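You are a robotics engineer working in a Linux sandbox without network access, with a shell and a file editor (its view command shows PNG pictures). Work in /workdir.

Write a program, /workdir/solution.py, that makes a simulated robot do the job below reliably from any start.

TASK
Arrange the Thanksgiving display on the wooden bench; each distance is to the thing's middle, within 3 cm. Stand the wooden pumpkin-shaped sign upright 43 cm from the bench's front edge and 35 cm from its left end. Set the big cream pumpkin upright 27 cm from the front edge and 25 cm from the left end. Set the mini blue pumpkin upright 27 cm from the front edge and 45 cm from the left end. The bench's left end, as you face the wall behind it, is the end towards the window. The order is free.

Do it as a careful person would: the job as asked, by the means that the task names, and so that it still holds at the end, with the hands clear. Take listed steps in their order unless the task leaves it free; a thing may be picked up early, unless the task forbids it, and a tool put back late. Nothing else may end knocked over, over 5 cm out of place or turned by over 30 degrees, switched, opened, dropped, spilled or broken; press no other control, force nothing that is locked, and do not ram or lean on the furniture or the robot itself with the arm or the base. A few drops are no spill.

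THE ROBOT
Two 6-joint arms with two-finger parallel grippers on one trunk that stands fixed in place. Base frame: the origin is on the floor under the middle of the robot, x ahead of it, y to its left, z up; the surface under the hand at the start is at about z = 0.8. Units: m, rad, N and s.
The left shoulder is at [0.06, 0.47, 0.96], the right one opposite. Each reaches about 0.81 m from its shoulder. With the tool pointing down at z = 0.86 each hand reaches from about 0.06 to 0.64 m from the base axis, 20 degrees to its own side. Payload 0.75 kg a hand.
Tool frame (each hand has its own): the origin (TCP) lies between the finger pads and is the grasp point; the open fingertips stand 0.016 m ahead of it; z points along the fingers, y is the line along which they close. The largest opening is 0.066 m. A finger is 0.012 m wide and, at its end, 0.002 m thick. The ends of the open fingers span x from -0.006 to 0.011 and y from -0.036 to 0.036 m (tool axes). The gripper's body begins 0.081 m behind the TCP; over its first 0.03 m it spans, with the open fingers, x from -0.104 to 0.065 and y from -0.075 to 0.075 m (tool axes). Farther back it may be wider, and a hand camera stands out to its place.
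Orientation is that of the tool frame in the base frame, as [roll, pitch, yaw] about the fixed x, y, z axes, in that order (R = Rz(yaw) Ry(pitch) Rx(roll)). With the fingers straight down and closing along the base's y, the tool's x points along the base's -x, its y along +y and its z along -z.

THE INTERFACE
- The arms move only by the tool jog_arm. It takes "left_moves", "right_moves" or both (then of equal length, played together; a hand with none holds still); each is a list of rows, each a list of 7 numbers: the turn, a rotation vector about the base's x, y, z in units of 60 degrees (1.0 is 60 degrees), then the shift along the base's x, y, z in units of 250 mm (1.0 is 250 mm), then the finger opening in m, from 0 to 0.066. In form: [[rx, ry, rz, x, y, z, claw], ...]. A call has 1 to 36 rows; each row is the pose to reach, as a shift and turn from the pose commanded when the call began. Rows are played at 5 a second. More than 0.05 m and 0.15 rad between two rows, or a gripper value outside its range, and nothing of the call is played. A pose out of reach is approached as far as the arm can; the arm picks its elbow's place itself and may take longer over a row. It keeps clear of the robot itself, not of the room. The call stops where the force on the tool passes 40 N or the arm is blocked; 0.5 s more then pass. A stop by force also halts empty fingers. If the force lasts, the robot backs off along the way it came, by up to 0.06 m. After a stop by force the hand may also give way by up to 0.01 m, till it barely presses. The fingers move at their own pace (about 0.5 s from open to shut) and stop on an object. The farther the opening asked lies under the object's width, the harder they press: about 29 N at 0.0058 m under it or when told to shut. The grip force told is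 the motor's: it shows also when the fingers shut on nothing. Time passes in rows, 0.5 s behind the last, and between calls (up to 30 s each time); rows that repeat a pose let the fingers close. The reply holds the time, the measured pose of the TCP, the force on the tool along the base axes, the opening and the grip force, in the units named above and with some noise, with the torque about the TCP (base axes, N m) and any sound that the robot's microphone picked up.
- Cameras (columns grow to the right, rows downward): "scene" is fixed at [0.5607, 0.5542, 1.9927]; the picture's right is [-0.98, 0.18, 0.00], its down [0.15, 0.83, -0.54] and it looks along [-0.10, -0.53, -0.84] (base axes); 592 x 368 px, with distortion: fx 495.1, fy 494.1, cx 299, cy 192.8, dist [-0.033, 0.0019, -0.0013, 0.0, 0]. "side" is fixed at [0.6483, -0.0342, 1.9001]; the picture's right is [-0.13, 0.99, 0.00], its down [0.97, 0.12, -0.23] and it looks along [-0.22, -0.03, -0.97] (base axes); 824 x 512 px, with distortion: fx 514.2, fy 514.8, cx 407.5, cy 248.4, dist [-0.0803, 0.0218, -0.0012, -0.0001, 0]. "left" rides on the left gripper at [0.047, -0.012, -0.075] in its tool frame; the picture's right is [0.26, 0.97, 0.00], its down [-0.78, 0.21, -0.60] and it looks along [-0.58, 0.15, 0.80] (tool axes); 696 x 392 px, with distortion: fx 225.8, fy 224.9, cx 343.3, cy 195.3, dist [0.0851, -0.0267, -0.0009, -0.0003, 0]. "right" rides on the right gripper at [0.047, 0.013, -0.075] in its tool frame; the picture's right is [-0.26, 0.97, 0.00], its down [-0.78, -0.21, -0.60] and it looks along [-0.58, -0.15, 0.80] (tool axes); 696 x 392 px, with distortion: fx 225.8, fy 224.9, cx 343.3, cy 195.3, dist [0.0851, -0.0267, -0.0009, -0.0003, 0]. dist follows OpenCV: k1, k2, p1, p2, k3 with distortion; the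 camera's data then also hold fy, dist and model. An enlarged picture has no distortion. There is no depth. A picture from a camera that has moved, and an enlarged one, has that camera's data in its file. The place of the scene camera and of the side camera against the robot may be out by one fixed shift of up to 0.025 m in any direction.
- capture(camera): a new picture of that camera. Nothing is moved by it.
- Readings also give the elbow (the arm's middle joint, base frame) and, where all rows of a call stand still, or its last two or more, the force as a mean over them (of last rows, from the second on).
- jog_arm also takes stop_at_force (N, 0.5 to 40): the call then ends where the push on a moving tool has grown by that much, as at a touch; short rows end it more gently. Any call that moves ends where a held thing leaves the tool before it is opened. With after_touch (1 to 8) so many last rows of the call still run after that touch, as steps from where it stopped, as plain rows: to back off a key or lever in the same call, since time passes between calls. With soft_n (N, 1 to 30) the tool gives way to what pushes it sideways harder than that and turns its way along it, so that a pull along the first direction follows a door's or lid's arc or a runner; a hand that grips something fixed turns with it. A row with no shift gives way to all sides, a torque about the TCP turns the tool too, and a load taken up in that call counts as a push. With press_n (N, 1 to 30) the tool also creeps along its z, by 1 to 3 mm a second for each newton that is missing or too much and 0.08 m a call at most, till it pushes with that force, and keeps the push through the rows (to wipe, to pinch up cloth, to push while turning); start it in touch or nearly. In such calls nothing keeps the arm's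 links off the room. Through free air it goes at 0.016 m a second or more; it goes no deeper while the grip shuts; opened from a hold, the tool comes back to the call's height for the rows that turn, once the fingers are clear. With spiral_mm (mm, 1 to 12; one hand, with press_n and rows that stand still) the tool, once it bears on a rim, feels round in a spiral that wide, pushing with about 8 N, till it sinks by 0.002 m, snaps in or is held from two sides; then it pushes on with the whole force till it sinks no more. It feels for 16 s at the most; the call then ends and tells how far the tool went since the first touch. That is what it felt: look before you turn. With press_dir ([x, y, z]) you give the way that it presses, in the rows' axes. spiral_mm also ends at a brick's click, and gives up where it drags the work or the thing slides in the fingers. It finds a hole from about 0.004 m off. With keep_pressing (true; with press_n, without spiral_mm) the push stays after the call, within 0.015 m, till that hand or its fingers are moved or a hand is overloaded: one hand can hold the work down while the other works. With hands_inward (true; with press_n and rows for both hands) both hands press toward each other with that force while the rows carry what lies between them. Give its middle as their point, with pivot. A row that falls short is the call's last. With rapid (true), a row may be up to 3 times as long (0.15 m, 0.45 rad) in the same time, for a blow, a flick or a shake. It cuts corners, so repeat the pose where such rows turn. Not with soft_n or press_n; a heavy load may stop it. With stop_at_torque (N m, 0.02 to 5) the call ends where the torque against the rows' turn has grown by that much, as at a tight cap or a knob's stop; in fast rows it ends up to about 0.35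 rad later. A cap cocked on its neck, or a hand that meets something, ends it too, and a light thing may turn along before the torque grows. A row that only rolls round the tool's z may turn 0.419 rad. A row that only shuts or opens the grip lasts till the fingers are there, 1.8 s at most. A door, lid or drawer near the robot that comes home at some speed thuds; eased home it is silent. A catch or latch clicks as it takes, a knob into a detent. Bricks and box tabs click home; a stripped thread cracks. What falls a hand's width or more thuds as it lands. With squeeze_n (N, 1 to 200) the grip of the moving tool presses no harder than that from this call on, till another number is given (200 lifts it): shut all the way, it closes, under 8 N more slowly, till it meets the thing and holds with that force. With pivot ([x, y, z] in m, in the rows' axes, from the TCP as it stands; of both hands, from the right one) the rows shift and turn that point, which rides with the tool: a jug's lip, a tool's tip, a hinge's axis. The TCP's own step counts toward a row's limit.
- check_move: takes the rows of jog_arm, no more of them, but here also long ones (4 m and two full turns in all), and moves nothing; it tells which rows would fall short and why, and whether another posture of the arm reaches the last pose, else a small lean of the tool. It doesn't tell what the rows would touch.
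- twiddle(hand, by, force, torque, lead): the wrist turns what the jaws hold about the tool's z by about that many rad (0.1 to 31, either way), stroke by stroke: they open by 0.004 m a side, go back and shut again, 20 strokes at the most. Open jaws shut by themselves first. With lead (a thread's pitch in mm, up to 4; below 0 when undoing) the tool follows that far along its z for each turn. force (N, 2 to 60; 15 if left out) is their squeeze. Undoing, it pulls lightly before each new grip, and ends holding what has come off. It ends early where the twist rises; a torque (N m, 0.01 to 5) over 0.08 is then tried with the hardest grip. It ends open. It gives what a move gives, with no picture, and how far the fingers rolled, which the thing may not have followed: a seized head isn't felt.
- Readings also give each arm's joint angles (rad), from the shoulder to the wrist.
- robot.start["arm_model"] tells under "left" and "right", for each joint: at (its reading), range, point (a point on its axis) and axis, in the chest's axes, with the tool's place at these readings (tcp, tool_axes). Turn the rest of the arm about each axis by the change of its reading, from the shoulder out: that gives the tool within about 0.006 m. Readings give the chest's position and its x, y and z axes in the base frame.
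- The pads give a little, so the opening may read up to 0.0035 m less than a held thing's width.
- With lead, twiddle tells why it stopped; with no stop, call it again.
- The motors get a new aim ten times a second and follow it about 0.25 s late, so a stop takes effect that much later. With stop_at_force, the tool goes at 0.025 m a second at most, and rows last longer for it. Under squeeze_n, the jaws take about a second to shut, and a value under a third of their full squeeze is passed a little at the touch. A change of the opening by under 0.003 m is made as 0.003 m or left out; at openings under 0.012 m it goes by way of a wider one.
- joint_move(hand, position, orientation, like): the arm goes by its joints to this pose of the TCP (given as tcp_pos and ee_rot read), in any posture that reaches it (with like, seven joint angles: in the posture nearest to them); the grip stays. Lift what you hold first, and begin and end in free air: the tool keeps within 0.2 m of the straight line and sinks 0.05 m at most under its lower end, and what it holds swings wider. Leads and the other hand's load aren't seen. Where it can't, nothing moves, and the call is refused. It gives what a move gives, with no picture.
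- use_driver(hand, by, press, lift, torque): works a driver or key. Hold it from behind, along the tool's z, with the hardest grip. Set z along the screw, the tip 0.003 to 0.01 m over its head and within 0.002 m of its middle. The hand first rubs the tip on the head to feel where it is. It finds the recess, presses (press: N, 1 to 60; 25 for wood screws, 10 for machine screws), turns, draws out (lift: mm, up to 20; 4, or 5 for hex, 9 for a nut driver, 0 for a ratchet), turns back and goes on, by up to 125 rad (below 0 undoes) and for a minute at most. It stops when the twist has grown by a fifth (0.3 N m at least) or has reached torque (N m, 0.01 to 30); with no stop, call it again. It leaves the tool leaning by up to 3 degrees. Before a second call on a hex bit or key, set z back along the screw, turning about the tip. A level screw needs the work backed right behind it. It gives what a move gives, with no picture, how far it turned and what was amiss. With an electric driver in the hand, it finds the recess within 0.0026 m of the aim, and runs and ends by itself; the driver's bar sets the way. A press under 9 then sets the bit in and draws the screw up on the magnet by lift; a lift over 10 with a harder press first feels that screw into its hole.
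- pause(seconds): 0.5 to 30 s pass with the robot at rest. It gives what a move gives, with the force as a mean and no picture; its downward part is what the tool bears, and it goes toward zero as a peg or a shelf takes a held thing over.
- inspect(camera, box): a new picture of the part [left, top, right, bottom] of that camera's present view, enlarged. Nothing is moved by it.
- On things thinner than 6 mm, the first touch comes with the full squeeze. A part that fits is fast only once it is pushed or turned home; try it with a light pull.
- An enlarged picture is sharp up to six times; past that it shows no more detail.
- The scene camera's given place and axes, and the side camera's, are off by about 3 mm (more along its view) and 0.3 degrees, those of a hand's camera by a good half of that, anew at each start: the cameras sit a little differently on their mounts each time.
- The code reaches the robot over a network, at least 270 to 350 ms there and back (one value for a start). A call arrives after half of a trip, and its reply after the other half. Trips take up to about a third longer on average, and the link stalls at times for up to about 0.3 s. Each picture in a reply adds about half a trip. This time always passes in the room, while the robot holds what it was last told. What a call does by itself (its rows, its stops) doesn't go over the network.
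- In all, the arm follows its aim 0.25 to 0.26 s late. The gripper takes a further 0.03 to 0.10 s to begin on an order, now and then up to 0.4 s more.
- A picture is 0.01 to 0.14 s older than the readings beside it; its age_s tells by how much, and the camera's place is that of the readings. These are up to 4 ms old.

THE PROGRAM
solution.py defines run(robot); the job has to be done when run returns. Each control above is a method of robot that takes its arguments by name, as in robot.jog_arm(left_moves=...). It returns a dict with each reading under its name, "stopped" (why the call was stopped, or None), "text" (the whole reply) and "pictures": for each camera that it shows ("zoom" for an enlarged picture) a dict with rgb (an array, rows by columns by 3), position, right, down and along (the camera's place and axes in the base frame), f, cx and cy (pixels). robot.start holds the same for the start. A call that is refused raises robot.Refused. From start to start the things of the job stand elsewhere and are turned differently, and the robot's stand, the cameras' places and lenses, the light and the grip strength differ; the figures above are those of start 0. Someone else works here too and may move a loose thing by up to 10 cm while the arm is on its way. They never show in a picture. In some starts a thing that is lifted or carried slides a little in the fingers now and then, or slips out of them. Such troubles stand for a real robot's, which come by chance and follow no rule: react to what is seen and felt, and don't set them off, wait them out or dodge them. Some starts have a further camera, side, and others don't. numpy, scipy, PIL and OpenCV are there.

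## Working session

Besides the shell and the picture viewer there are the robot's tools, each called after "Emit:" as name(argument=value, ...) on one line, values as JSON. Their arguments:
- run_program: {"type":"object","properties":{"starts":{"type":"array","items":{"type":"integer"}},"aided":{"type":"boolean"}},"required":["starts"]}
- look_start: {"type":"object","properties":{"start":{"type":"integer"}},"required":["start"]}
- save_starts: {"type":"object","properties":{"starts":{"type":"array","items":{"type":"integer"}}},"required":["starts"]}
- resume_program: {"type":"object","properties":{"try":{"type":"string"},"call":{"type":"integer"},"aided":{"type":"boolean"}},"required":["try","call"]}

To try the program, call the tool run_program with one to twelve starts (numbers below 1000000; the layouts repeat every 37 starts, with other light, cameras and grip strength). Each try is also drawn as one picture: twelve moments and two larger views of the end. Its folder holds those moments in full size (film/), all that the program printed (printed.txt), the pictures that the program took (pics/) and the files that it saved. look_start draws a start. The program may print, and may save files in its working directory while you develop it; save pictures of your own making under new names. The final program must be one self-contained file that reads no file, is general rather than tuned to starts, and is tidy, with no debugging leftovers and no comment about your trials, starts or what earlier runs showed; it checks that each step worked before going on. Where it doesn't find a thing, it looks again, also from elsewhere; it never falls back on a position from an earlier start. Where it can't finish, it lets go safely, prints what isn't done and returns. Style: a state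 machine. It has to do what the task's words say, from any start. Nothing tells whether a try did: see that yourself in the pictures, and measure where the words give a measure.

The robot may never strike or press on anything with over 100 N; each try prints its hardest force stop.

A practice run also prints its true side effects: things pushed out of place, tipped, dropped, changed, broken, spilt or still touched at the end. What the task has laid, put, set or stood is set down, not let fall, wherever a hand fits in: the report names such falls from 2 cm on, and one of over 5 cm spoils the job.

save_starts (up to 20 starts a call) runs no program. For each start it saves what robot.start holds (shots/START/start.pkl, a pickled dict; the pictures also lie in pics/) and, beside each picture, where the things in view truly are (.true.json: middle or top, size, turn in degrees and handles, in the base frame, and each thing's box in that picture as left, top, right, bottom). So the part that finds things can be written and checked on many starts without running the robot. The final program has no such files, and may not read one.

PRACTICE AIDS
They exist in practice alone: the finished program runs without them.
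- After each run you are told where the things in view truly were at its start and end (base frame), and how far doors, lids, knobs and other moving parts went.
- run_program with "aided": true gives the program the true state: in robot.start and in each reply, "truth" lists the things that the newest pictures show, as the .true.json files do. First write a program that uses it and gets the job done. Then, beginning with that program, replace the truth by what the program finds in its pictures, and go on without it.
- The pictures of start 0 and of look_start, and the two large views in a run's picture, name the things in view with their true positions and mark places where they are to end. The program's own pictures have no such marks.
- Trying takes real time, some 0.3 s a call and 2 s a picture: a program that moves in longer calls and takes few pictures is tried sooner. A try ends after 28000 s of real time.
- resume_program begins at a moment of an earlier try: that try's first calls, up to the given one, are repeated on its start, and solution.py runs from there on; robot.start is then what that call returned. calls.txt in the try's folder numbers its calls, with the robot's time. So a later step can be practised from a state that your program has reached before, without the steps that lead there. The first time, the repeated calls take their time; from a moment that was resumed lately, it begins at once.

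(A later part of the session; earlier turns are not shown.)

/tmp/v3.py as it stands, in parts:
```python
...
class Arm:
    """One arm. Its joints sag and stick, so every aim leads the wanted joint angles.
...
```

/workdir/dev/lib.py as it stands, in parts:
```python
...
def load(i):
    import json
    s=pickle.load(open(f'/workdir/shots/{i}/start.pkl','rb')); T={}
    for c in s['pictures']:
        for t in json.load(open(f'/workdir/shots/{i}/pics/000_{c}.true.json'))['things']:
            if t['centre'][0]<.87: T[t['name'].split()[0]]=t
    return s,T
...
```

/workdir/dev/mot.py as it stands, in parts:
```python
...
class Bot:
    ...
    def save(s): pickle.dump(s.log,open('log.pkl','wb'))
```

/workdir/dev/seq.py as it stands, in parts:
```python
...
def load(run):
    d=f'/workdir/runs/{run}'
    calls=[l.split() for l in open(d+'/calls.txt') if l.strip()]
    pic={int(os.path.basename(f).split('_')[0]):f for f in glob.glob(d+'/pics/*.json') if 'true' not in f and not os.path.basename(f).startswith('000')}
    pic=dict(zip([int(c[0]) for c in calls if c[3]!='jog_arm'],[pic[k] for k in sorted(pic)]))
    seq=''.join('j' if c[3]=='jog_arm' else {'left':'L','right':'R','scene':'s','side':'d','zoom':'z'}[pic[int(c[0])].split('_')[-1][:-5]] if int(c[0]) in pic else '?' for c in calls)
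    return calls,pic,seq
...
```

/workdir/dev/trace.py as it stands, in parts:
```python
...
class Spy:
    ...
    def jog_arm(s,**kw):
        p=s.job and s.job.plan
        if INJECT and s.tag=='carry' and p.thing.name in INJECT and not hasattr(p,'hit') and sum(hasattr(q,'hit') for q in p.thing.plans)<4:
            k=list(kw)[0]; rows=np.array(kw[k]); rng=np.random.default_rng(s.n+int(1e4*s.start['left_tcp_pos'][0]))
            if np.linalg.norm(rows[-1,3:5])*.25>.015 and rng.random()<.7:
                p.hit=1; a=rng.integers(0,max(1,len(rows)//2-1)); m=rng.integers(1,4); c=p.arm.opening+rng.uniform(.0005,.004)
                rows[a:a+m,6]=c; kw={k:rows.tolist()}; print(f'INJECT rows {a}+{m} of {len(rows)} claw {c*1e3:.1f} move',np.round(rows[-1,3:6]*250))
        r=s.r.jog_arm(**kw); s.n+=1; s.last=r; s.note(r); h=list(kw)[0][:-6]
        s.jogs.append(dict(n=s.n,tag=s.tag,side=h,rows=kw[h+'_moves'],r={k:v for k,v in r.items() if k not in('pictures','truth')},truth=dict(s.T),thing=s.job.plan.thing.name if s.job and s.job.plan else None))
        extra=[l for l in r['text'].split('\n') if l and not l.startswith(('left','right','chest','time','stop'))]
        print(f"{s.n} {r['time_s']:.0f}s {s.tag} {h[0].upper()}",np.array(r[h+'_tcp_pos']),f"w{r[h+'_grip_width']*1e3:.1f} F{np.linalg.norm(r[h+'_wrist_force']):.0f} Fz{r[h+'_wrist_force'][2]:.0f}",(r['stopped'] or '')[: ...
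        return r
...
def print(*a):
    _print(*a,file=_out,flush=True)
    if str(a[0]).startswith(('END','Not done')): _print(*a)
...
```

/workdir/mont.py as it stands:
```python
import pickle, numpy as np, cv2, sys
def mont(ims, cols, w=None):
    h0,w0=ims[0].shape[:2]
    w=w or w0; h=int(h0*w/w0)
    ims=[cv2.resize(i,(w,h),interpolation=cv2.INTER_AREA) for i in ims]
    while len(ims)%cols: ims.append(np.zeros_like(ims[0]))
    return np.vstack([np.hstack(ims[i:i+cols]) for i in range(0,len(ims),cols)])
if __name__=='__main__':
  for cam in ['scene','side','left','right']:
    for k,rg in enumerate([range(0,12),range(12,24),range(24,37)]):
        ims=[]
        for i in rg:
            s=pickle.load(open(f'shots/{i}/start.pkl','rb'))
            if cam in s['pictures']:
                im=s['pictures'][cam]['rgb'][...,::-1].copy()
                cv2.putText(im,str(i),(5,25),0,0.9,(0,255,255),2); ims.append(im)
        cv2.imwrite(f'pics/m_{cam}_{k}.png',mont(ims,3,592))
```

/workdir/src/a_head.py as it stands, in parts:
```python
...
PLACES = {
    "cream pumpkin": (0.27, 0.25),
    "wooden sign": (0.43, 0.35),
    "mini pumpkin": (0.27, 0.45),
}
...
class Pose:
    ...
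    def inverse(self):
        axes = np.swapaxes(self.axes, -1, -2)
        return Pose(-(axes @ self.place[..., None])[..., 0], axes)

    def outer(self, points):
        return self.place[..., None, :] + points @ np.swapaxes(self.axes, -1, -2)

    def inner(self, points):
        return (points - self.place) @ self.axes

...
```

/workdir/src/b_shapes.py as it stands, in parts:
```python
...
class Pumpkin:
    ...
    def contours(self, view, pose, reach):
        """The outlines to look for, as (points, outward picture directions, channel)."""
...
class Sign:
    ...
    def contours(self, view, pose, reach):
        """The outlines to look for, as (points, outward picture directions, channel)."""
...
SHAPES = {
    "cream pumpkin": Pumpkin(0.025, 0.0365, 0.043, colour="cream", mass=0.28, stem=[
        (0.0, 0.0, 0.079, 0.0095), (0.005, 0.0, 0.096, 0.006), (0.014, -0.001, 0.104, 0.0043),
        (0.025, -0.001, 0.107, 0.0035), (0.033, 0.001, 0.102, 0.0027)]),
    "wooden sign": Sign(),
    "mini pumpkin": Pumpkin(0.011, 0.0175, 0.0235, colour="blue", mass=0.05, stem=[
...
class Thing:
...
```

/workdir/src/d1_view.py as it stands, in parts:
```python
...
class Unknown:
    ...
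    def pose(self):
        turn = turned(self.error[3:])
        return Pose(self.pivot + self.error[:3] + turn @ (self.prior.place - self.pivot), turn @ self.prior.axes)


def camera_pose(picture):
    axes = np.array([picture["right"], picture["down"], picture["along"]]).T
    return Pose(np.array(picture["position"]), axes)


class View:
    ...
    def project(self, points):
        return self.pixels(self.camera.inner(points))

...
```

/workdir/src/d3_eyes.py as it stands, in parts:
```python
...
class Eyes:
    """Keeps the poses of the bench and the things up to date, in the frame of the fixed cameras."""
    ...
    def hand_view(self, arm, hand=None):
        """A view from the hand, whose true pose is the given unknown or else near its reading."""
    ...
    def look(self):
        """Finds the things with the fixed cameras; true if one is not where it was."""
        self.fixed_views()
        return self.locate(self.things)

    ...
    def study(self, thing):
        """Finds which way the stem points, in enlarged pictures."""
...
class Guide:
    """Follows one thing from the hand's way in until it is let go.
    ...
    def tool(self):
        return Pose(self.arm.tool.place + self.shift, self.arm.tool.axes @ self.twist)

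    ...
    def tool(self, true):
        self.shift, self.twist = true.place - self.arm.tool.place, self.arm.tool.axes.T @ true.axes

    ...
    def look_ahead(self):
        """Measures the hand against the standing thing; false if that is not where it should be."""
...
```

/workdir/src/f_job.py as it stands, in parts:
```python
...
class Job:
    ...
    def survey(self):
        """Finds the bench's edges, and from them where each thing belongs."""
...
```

View /workdir/pics/seq.png

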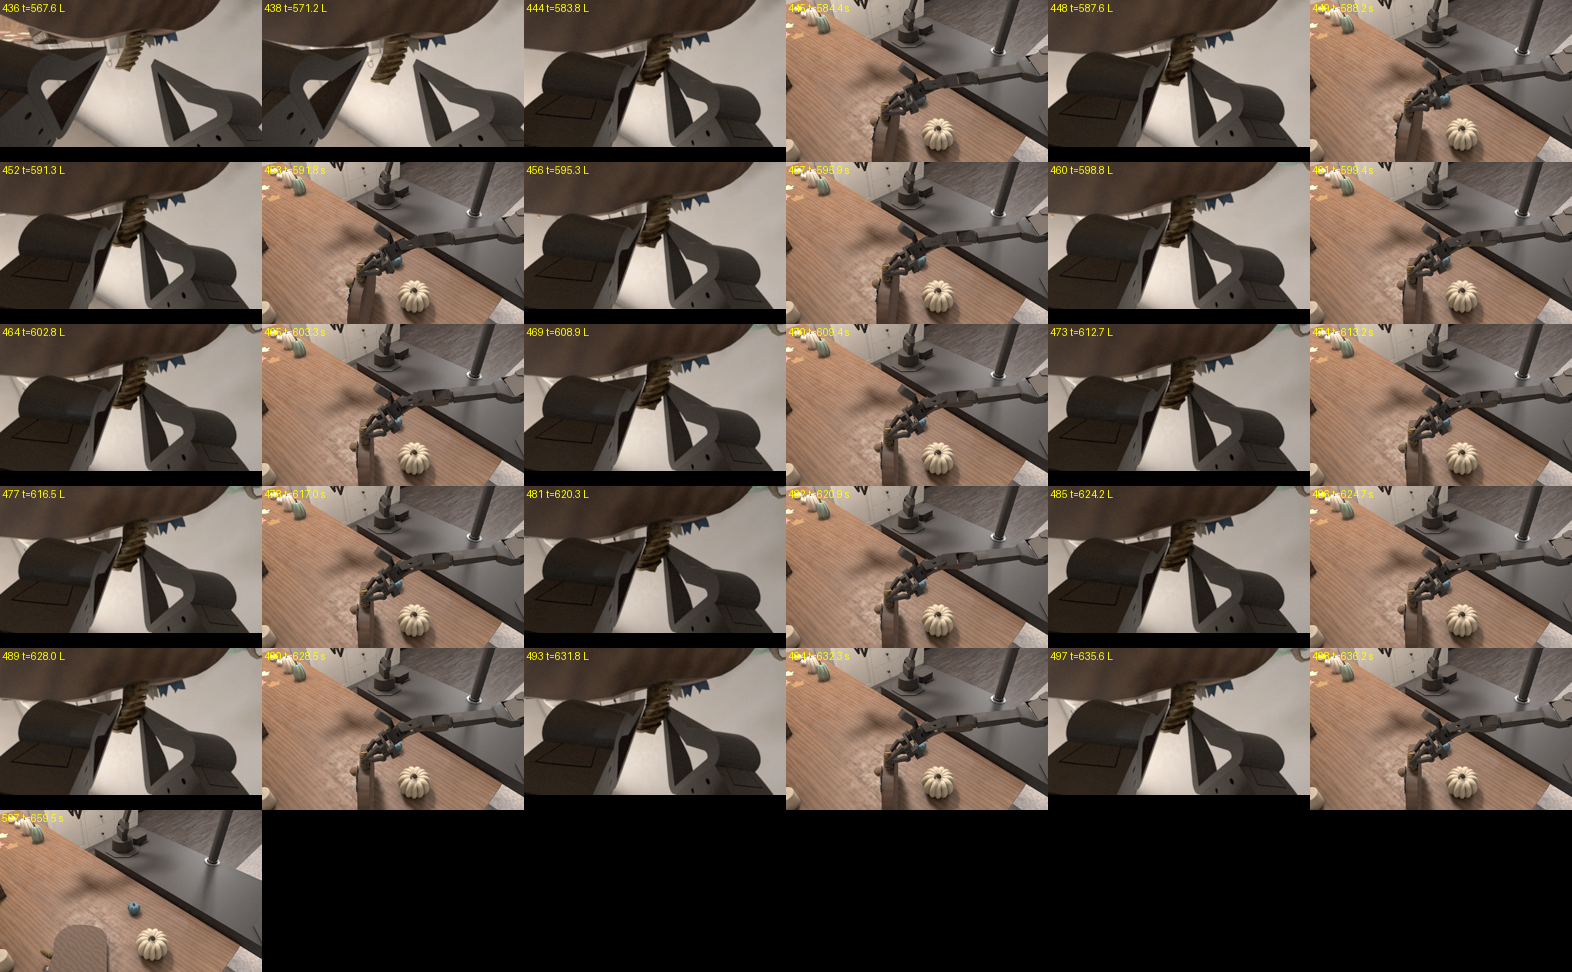

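Emit:
run_program(starts=[8012,8027], aided=true)

```text
start 8012: the program ran to its end; ended at 349 s after 233 calls; force stops 0; side effects: none; picture: runs/045_start8012/film.png
truly, at the start (base frame, m): wooden pumpkin sign middle [0.576, -0.188, 0.922], turned 0.0 degrees; decorating bench middle [0.666, -0.64, 0.4], turned 0.0 degrees; cream pumpkin middle [0.298, -0.004, 0.856], turned 93.0 degrees; mini pumpkin middle [0.293, -0.19, 0.83], turned 65.0 degrees; tall foam gourd middle [0.35, -1.0, 0.869], turned 0.0 degrees; left bench drawer middle [0.407, -0.027, 0.669], slid to 0.0 (shut 0.0, open 0.36); tall foam gourd middle [0.35, -1.151, 0.869], turned 0.0 degrees
truly, at the end (base frame, m): wooden pumpkin sign middle [0.632, 0.011, 0.922], turned 18.0 degrees; decorating bench middle [0.666, -0.64, 0.4], turned 0.0 degrees; cream pumpkin middle [0.47, 0.123, 0.856], turned 88.0 degrees; mini pumpkin middle [0.293, -0.19, 0.83], turned 65.0 degrees
truly, parts that move: left bench drawer slides from 0 (shut) to 360 (open) mm: 0 at the start, 0 to 0 on the way, 0 at the end
END cream [0 3] t0 wooden [ 2 -9] t1 mini [-177 -110] t0 tries [1, 2, 0]

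start 8027: the program ran to its end; ended at 920 s after 657 calls; force stops 33, the hardest at 40 N; side effects: none; picture: runs/045_start8027/film.png
truly, at the start (base frame, m): wooden pumpkin sign middle [0.66, -0.085, 0.922], turned 0.0 degrees; decorating bench middle [0.666, -0.64, 0.4], turned 0.0 degrees; cream pumpkin middle [0.346, 0.117, 0.856], turned -68.0 degrees; mini pumpkin middle [0.367, -0.076, 0.83], turned -23.0 degrees; left bench drawer middle [0.407, -0.027, 0.669], slid to 0.0 (shut 0.0, open 0.36)
truly, at the end (base frame, m): wooden pumpkin sign middle [0.615, 0.018, 0.922], turned 14.0 degrees; decorating bench middle [0.666, -0.64, 0.4], turned 0.0 degrees; cream pumpkin middle [0.468, 0.122, 0.856], turned -94.0 degrees; mini pumpkin middle [0.367, -0.076, 0.83], turned -23.0 degrees
truly, parts that move: left bench drawer slides from 0 (shut) to 360 (open) mm: 0 at the start, 0 to 0 on the way, 0 at the end
END cream [-2  2] t0 wooden [-15  -2] t1 mini [-103    4] t0 tries [6, 3, 0]
```

```bash
cd /workdir; cp keep/v3.py solution.py; grep -v 'pic ' runs/045_start8012/log.txt | awk '/PLAN wooden/{f=1} f' | grep -E "PLAN|ahead|take|lift|study|INSEC|find" | cut -c1-200; grep -v 'pic ' runs/045_start8012/log.txt | awk '/PLAN wooden sign left/{f=1} f' | grep load | head -5 | cut -c1-200; echo; grep -v 'pic ' runs/045_start8027/log.txt | awk '/PLAN wooden/{f=1} f' | grep -v "   load\|ahead\|approach\|align" | sed 's/stopped in row \([0-9]*\) ([a-z ]*): the force.*reading/STOP\1/' | cut -c1-150 | head -120
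```

```text
PLAN wooden sign right final=False pitch 38 az 8>23 rel 7 D 0.487 to [ 0.45 -0.05] yaw 16
     ahead True 0.41 E [3 0 3] [ 1.7 -0.2 -1.3] est-true [ 6 -2  0] yaw 1 z -0/0 tilt 0/1 off [ 3.   3.8 87.6]
     ahead True 0.48 E [3 0 2] [ 2.1 -0.1 -2. ] est-true [ 6 -2  0] yaw 1 z -0/0 tilt 0/1 off [ 1.6  0.6 51.5]
     ahead True 0.51 E [ 5 -1  1] [ 2.5  0.2 -2.6] est-true [ 6 -2  0] yaw 1 z -0/0 tilt 0/1 off [ 2.7  1.5 23.7]
     ahead True 0.46 E [ 7 -2  0] [ 2.8  0.3 -2.7] est-true [ 6 -2  0] yaw 2 z 0/0 tilt 0/1 off [-1.2  1.4 -2.1]
88 160s take R [ 0.566 -0.175  1.022] w21.8 F3 Fz0   
89 163s lift R [ 0.565 -0.177  1.033] w21.8 F7 Fz-3    [wooden [ 0.575 -0.191  0.933] y-1 t2]
     study wooden sign 0.31 est-true [ 7 -4  0] yaw 1 z -0/0 tilt 0/1
PLAN wooden sign left final=True pitch 26 az -37>-37 rel -54 D 0.564 to [0.633 0.025] yaw 17
     ahead True 0.34 E [ 21  16 -10] [0.  3.4 4.2] est-true [ 8 -2  0] yaw 0 z -0/0 tilt 0/1 off [ -8.6 -19.4  75.7]
     ahead True 0.33 E [25 16 -8] [-0.5  3.6  4.7] est-true [ 8 -2  0] yaw 0 z -0/0 tilt 0/1 off [ 1.4 -3.4 47.1]
     ahead True 0.43 E [27 15 -9] [-0.6  3.6  5.3] est-true [ 8 -2  0] yaw 0 z -0/0 tilt 0/1 off [-1.2 -0.7 21.8]
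     ahead True 0.48 E [ 28  18 -10] [-1.2  3.5  5. ] est-true [ 8 -2  0] yaw 0 z -0/0 tilt 0/1 off [-1.2 -1.  -0.1]
167 268s take L [ 0.413 -0.074  1.032] w23.7 F3 Fz0    [wooden [ 0.446 -0.063  0.923] y13 t1]
168 271s lift L [ 0.415 -0.072  1.042] w21.8 F9 Fz-7    [wooden [ 0.441 -0.066  0.932] y11 t5]
     load 0.47 0.50 E [ 30  20 -10] [-1.   5.9  2.5] est-true [ 7 -3 -3] yaw 0 z 9/11 tilt 5/5 grip [ -7   3 223] slid 3 
     load 0.54 0.51 E [ 30  21 -12] [-0.9  6.4  2.8] est-true [ 7 -3 -2] yaw 0 z 15/17 tilt 1/1 grip [ -8   3 222] slid 2 
     load 0.53 0.48 E [ 31  23 -13] [-1.1  6.7  2.7] est-true [ 8 -1 -4] yaw 1 z 12/16 tilt 0/1 grip [ -8   3 222] slid 2 
     load 0.50 0.49 E [ 31  23 -13] [-1.3  6.5  2.8] est-true [ 8 -2 -4] yaw 1 z 17/21 tilt 0/1 grip [ -9   3 222] slid 2 
     load 0.56 0.47 E [ 32  24 -13] [-1.8  6.5  2.8] est-true [ 7 -1 -4] yaw 1 z 12/16 tilt 0/1 grip [ -8   3 222] slid 2 

PLAN wooden sign right final=False pitch 26 az 31>6 rel 31 D 0.561 to [0.45 0.  ] yaw -25
226 440s take R [ 0.642 -0.057  1.019] w56.2 F12 Fz0   
227 442s take R [ 0.643 -0.059  1.022] w56.2 F6 Fz-2   
228 445s take R [ 0.644 -0.061  1.022] w22.0 F8 Fz-0    [wooden [ 0.66  -0.086  0.922] y2 t1]
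229 448s lift R [ 0.644 -0.061  1.027] w22.0 F25 Fz-5    [wooden [ 0.657 -0.083  0.926] y2 t3]
233 452s carry R [ 0.637 -0.053  1.037] w21.6 F20 Fz-7    [wooden [ 0.651 -0.079  0.935] y-1 t1]
237 455s carry R [ 0.629 -0.048  1.025] w21.6 F11 Fz-1 STOP4   [wooden [ 0.642 -0.075  0.923] y-1 t1]
241 459s carry R [ 0.634 -0.051  1.043] w21.6 F15 Fz-8    [wooden [ 0.646 -0.076  0.94 ] y-3 t1]
245 462s carry R [ 0.628 -0.05   1.03 ] w21.6 F27 Fz-7 STOP4   [wooden [ 0.64  -0.076  0.927] y-3 t2]
249 466s carry R [ 0.626 -0.045  1.038] w21.6 F15 Fz-11    [wooden [ 0.641 -0.074  0.935] y-3 t1]
253 469s carry R [ 0.621 -0.044  1.028] w21.6 F25 Fz-6 STOP4   [wooden [ 0.634 -0.072  0.925] y-4 t1]
257 473s carry R [ 0.626 -0.044  1.048] w21.6 F21 Fz-6    [wooden [ 0.639 -0.07   0.945] y-4 t1]
261 476s carry R [ 0.623 -0.045  1.033] w21.6 F28 Fz-7 STOP4   [wooden [ 0.634 -0.071  0.929] y-4 t2]
265 479s carry R [ 0.608 -0.033  1.036] w21.6 F12 Fz-4 STOP7   [wooden [ 0.617 -0.062  0.932] y-6 t2]
269 483s carry R [ 0.602 -0.031  1.027] w22.0 F19 Fz-4 STOP5   [wooden [ 0.614 -0.061  0.923] y-5 t1]
273 486s carry R [ 0.604 -0.034  1.027] w21.6 F2 Fz0 STOP5  
277 490s carry R [ 0.603 -0.033  1.037] w21.6 F21 Fz-9    [wooden [ 0.614 -0.06   0.933] y-6 t1]
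281 493s carry R [ 0.598 -0.032  1.03 ] w21.6 F27 Fz-8 STOP3   [wooden [ 0.606 -0.059  0.925] y-6 t2]
285 496s carry R [ 0.598 -0.031  1.031] w21.6 F7 Fz-2 STOP6  
289 500s carry R [ 0.595 -0.028  1.027] w21.6 F5 Fz-2 STOP5   [wooden [ 0.606 -0.057  0.923] y-6 t1]
293 504s carry R [ 0.595 -0.029  1.033] w21.6 F35 Fz-9    [wooden [ 0.606 -0.057  0.928] y-8 t1]
297 506s carry R [ 0.594 -0.031  1.03 ] w21.6 F11 Fz-5 STOP3   [wooden [ 0.604 -0.058  0.926] y-8 t1]
301 510s carry R [ 0.586 -0.026  1.027] w21.6 F14 Fz-3 STOP5   [wooden [ 0.597 -0.055  0.923] y-8 t1]
305 514s carry R [ 0.587 -0.027  1.029] w21.6 F34 Fz-9   
309 517s carry R [ 0.586 -0.027  1.028] w21.6 F4 Fz2 STOP3  
313 521s carry R [ 0.586 -0.027  1.031] w21.6 F18 Fz-15    [wooden [ 0.597 -0.054  0.926] y-7 t0]
317 524s carry R [ 0.586 -0.026  1.036] w21.6 F11 Fz-4 STOP6   [wooden [ 0.596 -0.053  0.931] y-7 t0]
321 528s carry R [ 0.57  -0.019  1.033] w21.6 F4 Fz-1 STOP6   [wooden [ 0.579 -0.047  0.927] y-10 t1]
325 532s carry R [ 0.573 -0.018  1.042] w21.6 F31 Fz-4    [wooden [ 0.582 -0.045  0.937] y-9 t1]
329 534s carry R [ 0.569 -0.02   1.033] w21.6 F15 Fz-5 STOP3   [wooden [ 0.577 -0.048  0.927] y-10 t2]
333 538s carry R [ 0.568 -0.017  1.035] w21.6 F16 Fz-14    [wooden [ 0.577 -0.045  0.929] y-10 t1]
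337 541s carry R [ 0.563 -0.017  1.034] w21.6 F13 Fz-4 STOP4   [wooden [ 0.57  -0.045  0.928] y-11 t2]
341 545s carry R [ 0.56  -0.013  1.031] w21.6 F7 Fz-3 STOP5   [wooden [ 0.568 -0.041  0.925] y-11 t1]
345 548s carry R [ 0.566 -0.018  1.039] w21.6 F34 Fz-5    [wooden [ 0.572 -0.045  0.933] y-11 t2]
349 552s carry R [ 0.562 -0.016  1.037] w21.6 F10 Fz-4 STOP3   [wooden [ 0.567 -0.043  0.931] y-11 t3]
353 555s carry R [ 0.557 -0.013  1.029] w21.6 F15 Fz-4 STOP5   [wooden [ 0.565 -0.042  0.923] y-11 t1]
357 559s carry R [ 0.562 -0.017  1.041] w21.6 F19 Fz-6    [wooden [ 0.567 -0.041  0.934] y-12 t3]
361 562s carry R [ 0.553 -0.014  1.035] w21.6 F10 Fz-4 STOP4   [wooden [ 0.558 -0.04   0.929] y-13 t3]
365 566s carry R [ 0.549 -0.011  1.037] w21.6 F15 Fz-15    [wooden [ 0.555 -0.038  0.931] y-12 t2]
369 569s carry R [ 0.544 -0.011  1.033] w21.6 F24 Fz-8 STOP4   [wooden [ 0.549 -0.038  0.927] y-13 t2]
373 572s carry R [ 0.539 -0.005  1.03 ] w21.6 F10 Fz-2 STOP5   [wooden [ 0.545 -0.033  0.924] y-13 t1]
377 576s carry R [ 0.537 -0.006  1.029] w21.6 F20 Fz-4 STOP5  
381 579s carry R [ 0.537 -0.008  1.032] w21.6 F29 Fz-9   
385 583s carry R [ 0.536 -0.006  1.041] w21.6 F8 Fz-4 STOP7   [wooden [ 0.544 -0.032  0.934] y-13 t0]
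389 587s carry R [ 0.522 -0.002  1.043] w21.6 F12 Fz-10    [wooden [ 0.527 -0.028  0.936] y-15 t2]
393 590s carry R [ 0.516 -0.002  1.036] w21.6 F28 Fz-10 STOP4   [wooden [ 0.52  -0.03   0.929] y-16 t2]
397 594s carry R [0.517 0.001 1.04 ] w21.6 F16 Fz-14    [wooden [ 0.522 -0.025  0.933] y-16 t1]
401 597s carry R [0.511 0.001 1.036] w21.6 F21 Fz-6 STOP4   [wooden [ 0.516 -0.026  0.928] y-16 t2]
405 600s carry R [0.509 0.003 1.036] w21.6 F3 Fz-2 STOP5   [wooden [ 0.515 -0.023  0.928] y-17 t1]
409 604s carry R [0.508 0.002 1.031] w21.6 F8 Fz-2 STOP5   [wooden [ 0.514 -0.026  0.924] y-16 t1]
413 608s carry R [0.508 0.002 1.035] w21.6 F28 Fz-8    [wooden [ 0.513 -0.024  0.927] y-17 t2]
417 611s carry R [ 0.513 -0.     1.042] w21.6 F37 Fz-5    [wooden [ 0.517 -0.026  0.935] y-17 t2]
421 614s carry R [0.509 0.    1.04 ] w21.6 F6 Fz-3 STOP3   [wooden [ 0.513 -0.026  0.932] y-17 t2]
425 618s carry R [0.492 0.004 1.039] w21.6 F15 Fz-13    [wooden [ 0.495 -0.023  0.931] y-19 t2]
429 622s carry R [0.469 0.012 1.047] w21.6 F28 Fz-5    [wooden [ 0.475 -0.014  0.939] y-21 t1]
     find 0.60 E [ 4 -9 -5] [ 5.   0.2 -5.4] est-true [5 1 0] yaw 0 z 18/17 tilt 0/1 lean [-0.2  0.2] grip [-13   0 225]
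436 629s set_down R [0.468 0.011 1.039] w21.6 F14 Fz-12    [wooden [ 0.473 -0.016  0.93 ] y-21 t1]
437 631s set_down R [0.469 0.011 1.042] w21.6 F16 Fz-12    [wooden [ 0.476 -0.014  0.933] y-21 t2]
441 635s set_down R [0.468 0.011 1.044] w21.6 F13 Fz-10    [wooden [ 0.474 -0.014  0.935] y-21 t1]
445 639s set_down R [0.47  0.013 1.038] w21.6 F13 Fz-4    [wooden [ 0.476 -0.014  0.929] y-21 t1]
449 642s set_down R [0.469 0.012 1.033] w21.6 F8 Fz-8    [wooden [ 0.475 -0.015  0.924] y-21 t1]
453 646s set_down R [0.469 0.011 1.034] w21.6 F15 Fz-12   
454 649s release R [0.47  0.012 1.041] w55.8 F6 Fz-6    [wooden [ 0.471 -0.017  0.922] y-22 t1]
455 653s withdraw R [0.388 0.005 1.1  ] w55.8 F6 Fz-4   
456 655s rise R [0.387 0.002 1.102] w55.8 F15 Fz4   
457 659s park R [ 0.459 -0.418  1.105] w55.8 F15 Fz4   
458 664s park R [ 0.299 -0.561  1.103] w55.8 F1 Fz1   
     look False c  [7 1 0] yaw 4 | w  [5 1 0] yaw 0 | m  [6 1 0] yaw -7
     study wooden sign 0.47 est-true [5 2 0] yaw 0 z -0/0 tilt 0/1
PLAN wooden sign left final=True pitch 26 az -76>-41 rel -54 D 0.556 to [0.632 0.034] yaw 13
477 697s take L [0.472 0.006 1.024] w23.0 F4 Fz1   
478 699s lift L [0.47  0.006 1.034] w22.3 F7 Fz-6    [wooden [ 0.463 -0.017  0.933] y-24 t4]
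482 703s carry L [0.47  0.005 1.036] w22.3 F10 Fz-6    [wooden [ 0.469 -0.017  0.936] y-23 t1]
486 707s carry L [0.487 0.002 1.036] w22.3 F9 Fz-8    [wooden [ 0.486 -0.022  0.937] y-19 t1]
490 711s carry L [ 0.501 -0.     1.036] w22.3 F8 Fz-6    [wooden [ 0.501 -0.024  0.939] y-16 t1]
494 715s carry L [ 0.516 -0.001  1.032] w22.3 F9 Fz-8    [wooden [ 0.516 -0.025  0.937] y-12 t1]
498 719s carry L [0.532 0.001 1.032] w22.3 F10 Fz-9    [wooden [ 0.533 -0.024  0.939] y-9 t1]
502 723s carry L [0.547 0.003 1.03 ] w21.2 F6 Fz-6    [wooden [ 0.546 -0.022  0.934] y-7 t2]
506 728s carry L [ 0.533 -0.003  1.023] w21.6 F20 Fz-8    [wooden [ 0.532 -0.023  0.924] y-10 t2]
510 732s carry L [ 0.534 -0.002  1.027] w21.6 F24 Fz-11    [wooden [ 0.533 -0.023  0.929] y-9 t2]
514 735s carry L [ 0.536 -0.001  1.038] w21.6 F16 Fz-8    [wooden [ 0.532 -0.022  0.939] y-10 t4]
     find 0.53 E [-8 -5 17] [-2.8 -1.   4.4] est-true [4 2 1] yaw 1 z 20/19 tilt 3/3 lean [-2.6 -0.2] grip [-16   1 235]
521 742s level L [ 0.529 -0.001  1.026] w21.6 F25 Fz-8 STOP5s   [wooden [ 0.525 -0.021  0.927] y-10 t4]
     find 0.52 E [-8 -6 17] [-2.9 -1.   4.3] est-true [4 1 0] yaw 0 z 6/5 tilt 3/4 lean [-2.7  0.5] grip [-16   0 237]
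525 746s level L [ 0.52  -0.001  1.021] w21.6 F16 Fz-3 STOP6s   [wooden [ 0.522 -0.021  0.923] y-11 t1]
     find 0.53 E [-8 -6 17] [-3.2 -0.9  4.3] est-true [4 1 0] yaw 1 z 1/1 tilt 0/1 lean [0.1 0.1] grip [-16  -2 237]
529 751s set_down L [ 0.52  -0.001  1.021] w21.6 F12 Fz-10   
533 754s set_down L [ 0.52  -0.001  1.022] w21.6 F16 Fz-3    [wooden [ 0.522 -0.023  0.923] y-10 t1]
534 758s release L [ 0.522 -0.     1.024] w55.8 F15 Fz-3    [wooden [ 0.52  -0.025  0.922] y-10 t1]
535 762s withdraw L [0.472 0.065 1.085] w55.8 F5 Fz-1   
536 764s rise L [0.471 0.066 1.099] w55.8 F4 Fz0   
537 771s park L [0.3   0.559 1.105] w55.8 F0 Fz0   
     look False c  [7 1 0] yaw 4 | w  [6 1 0] yaw -0 | m  [6 1 0] yaw -7
     study wooden sign 0.47 est-true [6 1 0] yaw -0 z -0/0 tilt 0/1
PLAN wooden sign left final=True pitch 26 az -75>-50 rel -65 D 0.555 to [0.632 0.034] yaw 15
558 808s take L [ 0.524 -0.018  1.021] w55.4 F8 Fz5   
559 810s take L [ 0.524 -0.018  1.021] w55.4 F15 Fz11   
560 812s take L [ 0.524 -0.017  1.02 ] w55.4 F17 Fz12   
561 814s take L [ 0.524 -0.016  1.016] w19.4 F8 Fz7    [wooden [ 0.522 -0.024  0.922] y-10 t1]
562 817s lift L [ 0.524 -0.011  1.016] w19.4 F3 Fz-2    [wooden [ 0.522 -0.02   0.922] y-11 t1]
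566 820s carry L [ 0.522 -0.014  1.02 ] w19.1 F7 Fz-6    [wooden [ 0.517 -0.025  0.925] y-11 t2]
570 824s carry L [ 0.524 -0.012  1.021] w19.1 F11 Fz-10    [wooden [ 0.52  -0.022  0.926] y-12 t1]
574 828s carry L [ 0.522 -0.018  1.028] w19.1 F20 Fz-5    [wooden [ 0.52  -0.029  0.935] y-11 t0]
578 832s carry L [ 0.535 -0.019  1.033] w19.1 F9 Fz-8    [wooden [ 0.534 -0.031  0.941] y-7 t1]
582 836s carry L [ 0.549 -0.017  1.028] w19.1 F7 Fz-4    [wooden [ 0.548 -0.028  0.938] y-3 t1]
586 840s carry L [ 0.565 -0.014  1.025] w19.1 F9 Fz-4    [wooden [ 0.563 -0.027  0.936] y0 t1]
590 844s carry L [ 0.577 -0.008  1.02 ] w19.1 F12 Fz-4    [wooden [ 0.575 -0.021  0.932] y3 t1]
594 848s carry L [0.59 0.   1.02] w19.1 F17 Fz-2    [wooden [ 0.588 -0.014  0.934] y6 t1]
598 852s carry L [0.599 0.006 1.019] w19.1 F18 Fz-12    [wooden [ 0.596 -0.007  0.932] y8 t1]
602 856s carry L [0.611 0.013 1.02 ] w19.1 F7 Fz-4    [wooden [ 0.608 -0.001  0.934] y10 t1]
606 859s carry L [0.62  0.022 1.016] w19.1 F6 Fz-5    [wooden [0.618 0.008 0.93 ] y12 t2]
610 863s carry L [0.632 0.031 1.02 ] w19.1 F8 Fz-5    [wooden [0.629 0.017 0.934] y14 t2]
614 866s carry L [0.63  0.033 1.009] w19.1 F19 Fz-6 STOP5s   [wooden [0.626 0.019 0.923] y14 t1]
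618 870s set_down L [0.63  0.033 1.009] w19.1 F10 Fz-10   
622 874s set_down L [0.63  0.032 1.009] w19.1 F11 Fz-8   
626 878s set_down L [0.63  0.034 1.009] w19.1 F8 Fz-8   
630 882s set_down L [0.629 0.033 1.009] w19.1 F6 Fz-6   
634 886s set_down L [0.63  0.033 1.008] w19.1 F13 Fz-6   
638 889s set_down L [0.631 0.034 1.008] w19.1 F5 Fz-2    [wooden [0.626 0.021 0.922] y16 t1]
642 893s set_down L [0.631 0.033 1.008] w19.1 F18 Fz5   
```

```bash
cd /workdir; cat dev/lib.py | head -60; cat > dev/un.py <<'E'
"""Offline access to an untraced run: readings are rebuilt from the hand cameras' poses."""
from lib import *
import seq as SEQ, json
from PIL import Image
def picture(f):
    d=json.load(open(f)); d['rgb']=np.array(Image.open(f[:-4]+'png').convert('RGB')); return d
class Un:
    def __init__(s,run,traced):
        s.calls,s.pic,s.seq=SEQ.load(run); start,_=pickle.load(open(f'/workdir/runs/{traced}/jogs.pkl','rb'))
        s.reading=dict(start); s.reading['pictures']={c:picture(f'/workdir/runs/{run}/pics/000_{c}.json') for c in('scene','side','left','right')}
        s.arms=[Arm(s,h) for h in('left','right')]; s.mount={a.side:a.tool.inverse()@camera_pose(s.reading['pictures'][a.side]) for a in s.arms}
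        s.n=0; s.things=[Thing(n,SHAPES[n]) for n in PLACES]; s.eyes=Eyes(s,s.arms,s.things)
        s.put('right',s.arms[1].rest); views=[s.eyes.hand_view(s.arms[0]) for _ in range(5)]; s.put('left',s.arms[0].rest); s.eyes.survey(views); s.eyes.look()
    def put(s,h,tool):
        s.reading[h+'_tcp_pos']=tool.place; s.reading[h+'_ee_rot']=Rotation.from_matrix(tool.axes).as_euler('xyz')
    def at(s,n,opening=None):
        """next picture is that of call n"""
        s.n=n-1; h={'L':'left','R':'right'}.get(s.seq[n-1])
        if h:
            s.put(h,camera_pose(picture(s.pic[n]))@s.mount[h].inverse())
            if opening: s.reading[h+'_grip_width']=opening
    def picture(s,cam):
        s.n=s.seq.index({'left':'L','right':'R','scene':'s','side':'d'}[cam],s.n)+1; p=picture(s.pic[s.n])
        if cam in s.mount: s.put(cam,camera_pose(p)@s.mount[cam].inverse())
        return p
    def enlargement(s,cam,box):
        s.n=s.seq.index('z',s.n)+1; return picture(s.pic[s.n])
def overlay(view,pic,shape,pose,text='',reach=.003):
    im=np.ascontiguousarray(cv2.resize(pic['rgb'],None,fx=2,fy=2))
    for pts,out,ch in shape.contours(view,pose,reach):
        for p in view.project(pose.outer(pts)): cv2.circle(im,tuple(int(2*v+.5) for v in p),2,(0,255,0) if 'twine' in ch else (255,0,255),-1)
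    return im
def deg(x): return np.round(np.degrees(x),1)
def err(g): return f"E {np.round(g.shift*1e3).astype(int)} {deg(Rotation.from_matrix(g.tool.axes@g.arm.tool.axes.T).as_rotvec())}"
E
cat > dev/u1.py <<'E'
from un import *
import lib
_s=support; SUP=[]
def sup(o): SUP.append(_s(o)); return SUP[-1]
lib.support=sup
u=Un('044_start8012','045_start8012'); sign=u.things[1]; arm=u.arms[0]; tiles=[]
for n in (84,159,201): u.at(n); u.eyes.look()
for look,ns in((201,(213,215,217,219)),(241,(252,254,256,260)),(277,(288,290,292,296)),(324,(335,337,339,341))):
    u.put('left',arm.rest); u.at(look); u.eyes.look(); u.eyes.study(sign); print('sign',sign.seen,sign.pose.place,deg(sign.pose.yaw))
    g=Guide(u.eyes,arm,sign,None)
    for n in ns:
        u.at(n,.056); SUP.clear(); ok=g.look_ahead(); print(n,ok,np.round(SUP,2),err(g),'tool in sign',np.round(sign.pose.inner(g.tool.place)*1e3),deg(sign.pose.yaw))
        im=overlay(g.view,picture(u.pic[n]),sign.shape,sign.pose)[:600,300:1100]; tiles.append(cv2.resize(im,(400,300)))
Image.fromarray(np.vstack([np.hstack(tiles[i:i+4]) for i in range(0,16,4)])).save('/workdir/pics/u1.png')
E
cd dev; time python3 u1.py
```

```text
import sys,time,pickle,glob,numpy as np,cv2
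sys.path.insert(0,'/workdir'); sys.path.insert(0,'/workdir/dev')
import geo
from mont import mont
for f in sorted(glob.glob('/workdir/src/[a-f]*.py')): exec(compile(open(f).read(),f,'exec'))
np.set_printoptions(precision=1,suppress=True,linewidth=220)
KEY={'cream':90,'mini':30,'wooden':0}
NAME={n.split()[0]:n for n in PLACES}
def truth_pose(t):
    k=t['name'].split()[0]; yaw=np.radians(t['yaw']+KEY[k]); P=Pose.standing(t['centre'][0],t['centre'][1],yaw)
    return P.shifted(P.axes@[0,.013,0]) if k=='wooden' else P
def load(i):
    import json
    s=pickle.load(open(f'/workdir/shots/{i}/start.pkl','rb')); T={}
    for c in s['pictures']:
        for t in json.load(open(f'/workdir/shots/{i}/pics/000_{c}.true.json'))['things']:
            if t['centre'][0]<.87: T[t['name'].split()[0]]=t
    return s,T
class Still:
    def __init__(s,r): s.start=r
def mkview(pic,cam,reading,wood=None):
    link=Link(Still(reading)); arms={h:Arm(link,h) for h in ('left','right')}
    if cam in arms:
        v=View(pic,Unknown(camera_pose(pic),.008,3,arms[cam].tool.place)); v.hide_fingers(arms[cam].tool.inverse()@camera_pose(pic),arms[cam].opening)
    else:
        v=View(pic,Unknown(camera_pose(pic),.012,.3))
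        for a in arms.values(): v.hide_arm(a)
    v.wood=v.wood_colour() if wood is None else wood; v.develop(v.wood); v.rgb=pic['rgb']; return v
def draw(v,outlines,centre=None,rad=None,size=300,text='',gain=1.5):
    im=np.clip(v.rgb[...,::-1]*float(gain),0,255).astype(np.uint8); im[v.free==0]=im[v.free==0]//2+np.uint8([40,0,40])
    if centre is None: k=size/im.shape[1]; o=np.zeros(2); sz=(size,int(im.shape[0]*k))
    else:
        c=v.project(centre[None])[0]; r=rad*v.scale(centre[None])[0]; k=size/(2*r); o=c-r; sz=(size,size)
    im=cv2.warpAffine(im,np.array([[k,0,-k*o[0]],[0,k,-k*o[1]]]),sz,flags=cv2.INTER_CUBIC)
    for ol in outlines:
        if ol.view is not v: continue
        for p,s in zip((v.project(ol.body.pose.outer(ol.points))-o)*k,ol.support()):
            cv2.circle(im,(int(p[0]*4),int(p[1]*4)),5,(0,int(255*s),int(255*(1-s))),-1,cv2.LINE_AA,2)
    cv2.putText(im,text,(3,14),0,.45,(0,255,255),1,cv2.LINE_AA); return im
STARTS=list(range(40))+list(range(1000,1010))+list(range(501010,501015))+list(range(901015,901020))
sign True [ 0.5 -0.1  0.8] 16.6
213 True [0.1 0.2 0.1 0.4 0.4 0.4] E [17 15 -7] [-1.1  4.1  3.8] tool in sign [-45.  68. 253.] 16.4
215 True [0.3 0.3 0.4] E [19 17 -6] [-1.8  4.7  3.9] tool in sign [-37.  35. 243.] 16.5
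217 True [0.4 0.4 0.4] E [20 17 -8] [-2.3  4.7  3.9] tool in sign [-24.  18. 228.] 16.6
219 True [0.5 0.5 0.5] E [20 17 -9] [-2.5  4.   3.7] tool in sign [ -8.  -1. 222.] 16.6
sign True [ 0.4 -0.1  0.8] 9.7
252 True [0.1 0.1 0.1 0.3 0.3 0.3 0.2 0.4 0.2] E [14 23 -7] [-0.8  4.   2.9] tool in sign [-59.  71. 247.] 9.7
254 True [0.5 0.5 0.5] E [15 23 -9] [-1.5  4.3  2.6] tool in sign [-44.  28. 234.] 9.7
256 True [0.5 0.5 0.5] E [ 16  20 -10] [-1.3  3.8  2.6] tool in sign [-26.  11. 232.] 9.7
260 True [0.5 0.5 0.5] E [18 17 -9] [-1.5  4.2  3.1] tool in sign [ -5.  -4. 223.] 9.4
sign True [ 0.4 -0.1  0.8] 5.4
288 True [0.1 0.1 0.1 0.3 0.3 0.3 0.2 0.4 0.2] E [14 22 -6] [-0.5  3.5  2.8] tool in sign [-61.  70. 246.] 5.4
290 True [0.4 0.5 0.4] E [14 23 -8] [-1.4  4.3  2.7] tool in sign [-45.  33. 234.] 5.5
292 True [0.5 0.5 0.5] E [ 16  21 -10] [-1.8  3.6  2.7] tool in sign [-26.  15. 228.] 5.5
296 True [0.5 0.5 0.5] E [16 18 -9] [-2.1  4.2  3.2] tool in sign [ -9.  -3. 223.] 5.3
sign True [ 0.3 -0.1  0.8] 0.4
335 True [0.1 0.1 0.1 0.3 0.3 0.3 0.3 0.4 0.4] E [10 21 -3] [-1.2  5.   5.1] tool in sign [-56.  79. 261.] 0.1
337 True [0.4 0.4 0.4] E [13 22 -6] [-1.5  4.1  4.6] tool in sign [-37.  36. 238.] 0.4
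339 True [0.5 0.5 0.5] E [13 20 -9] [-1.7  3.3  4.3] tool in sign [-23.  13. 231.] 0.5
341 True [0.5 0.5 0.5] E [ 15  19 -10] [-1.9  2.8  4. ] tool in sign [ -7.  -2. 221.] 0.6
real	0m14.077s
user	0m13.862s
sys	0m0.291s
```

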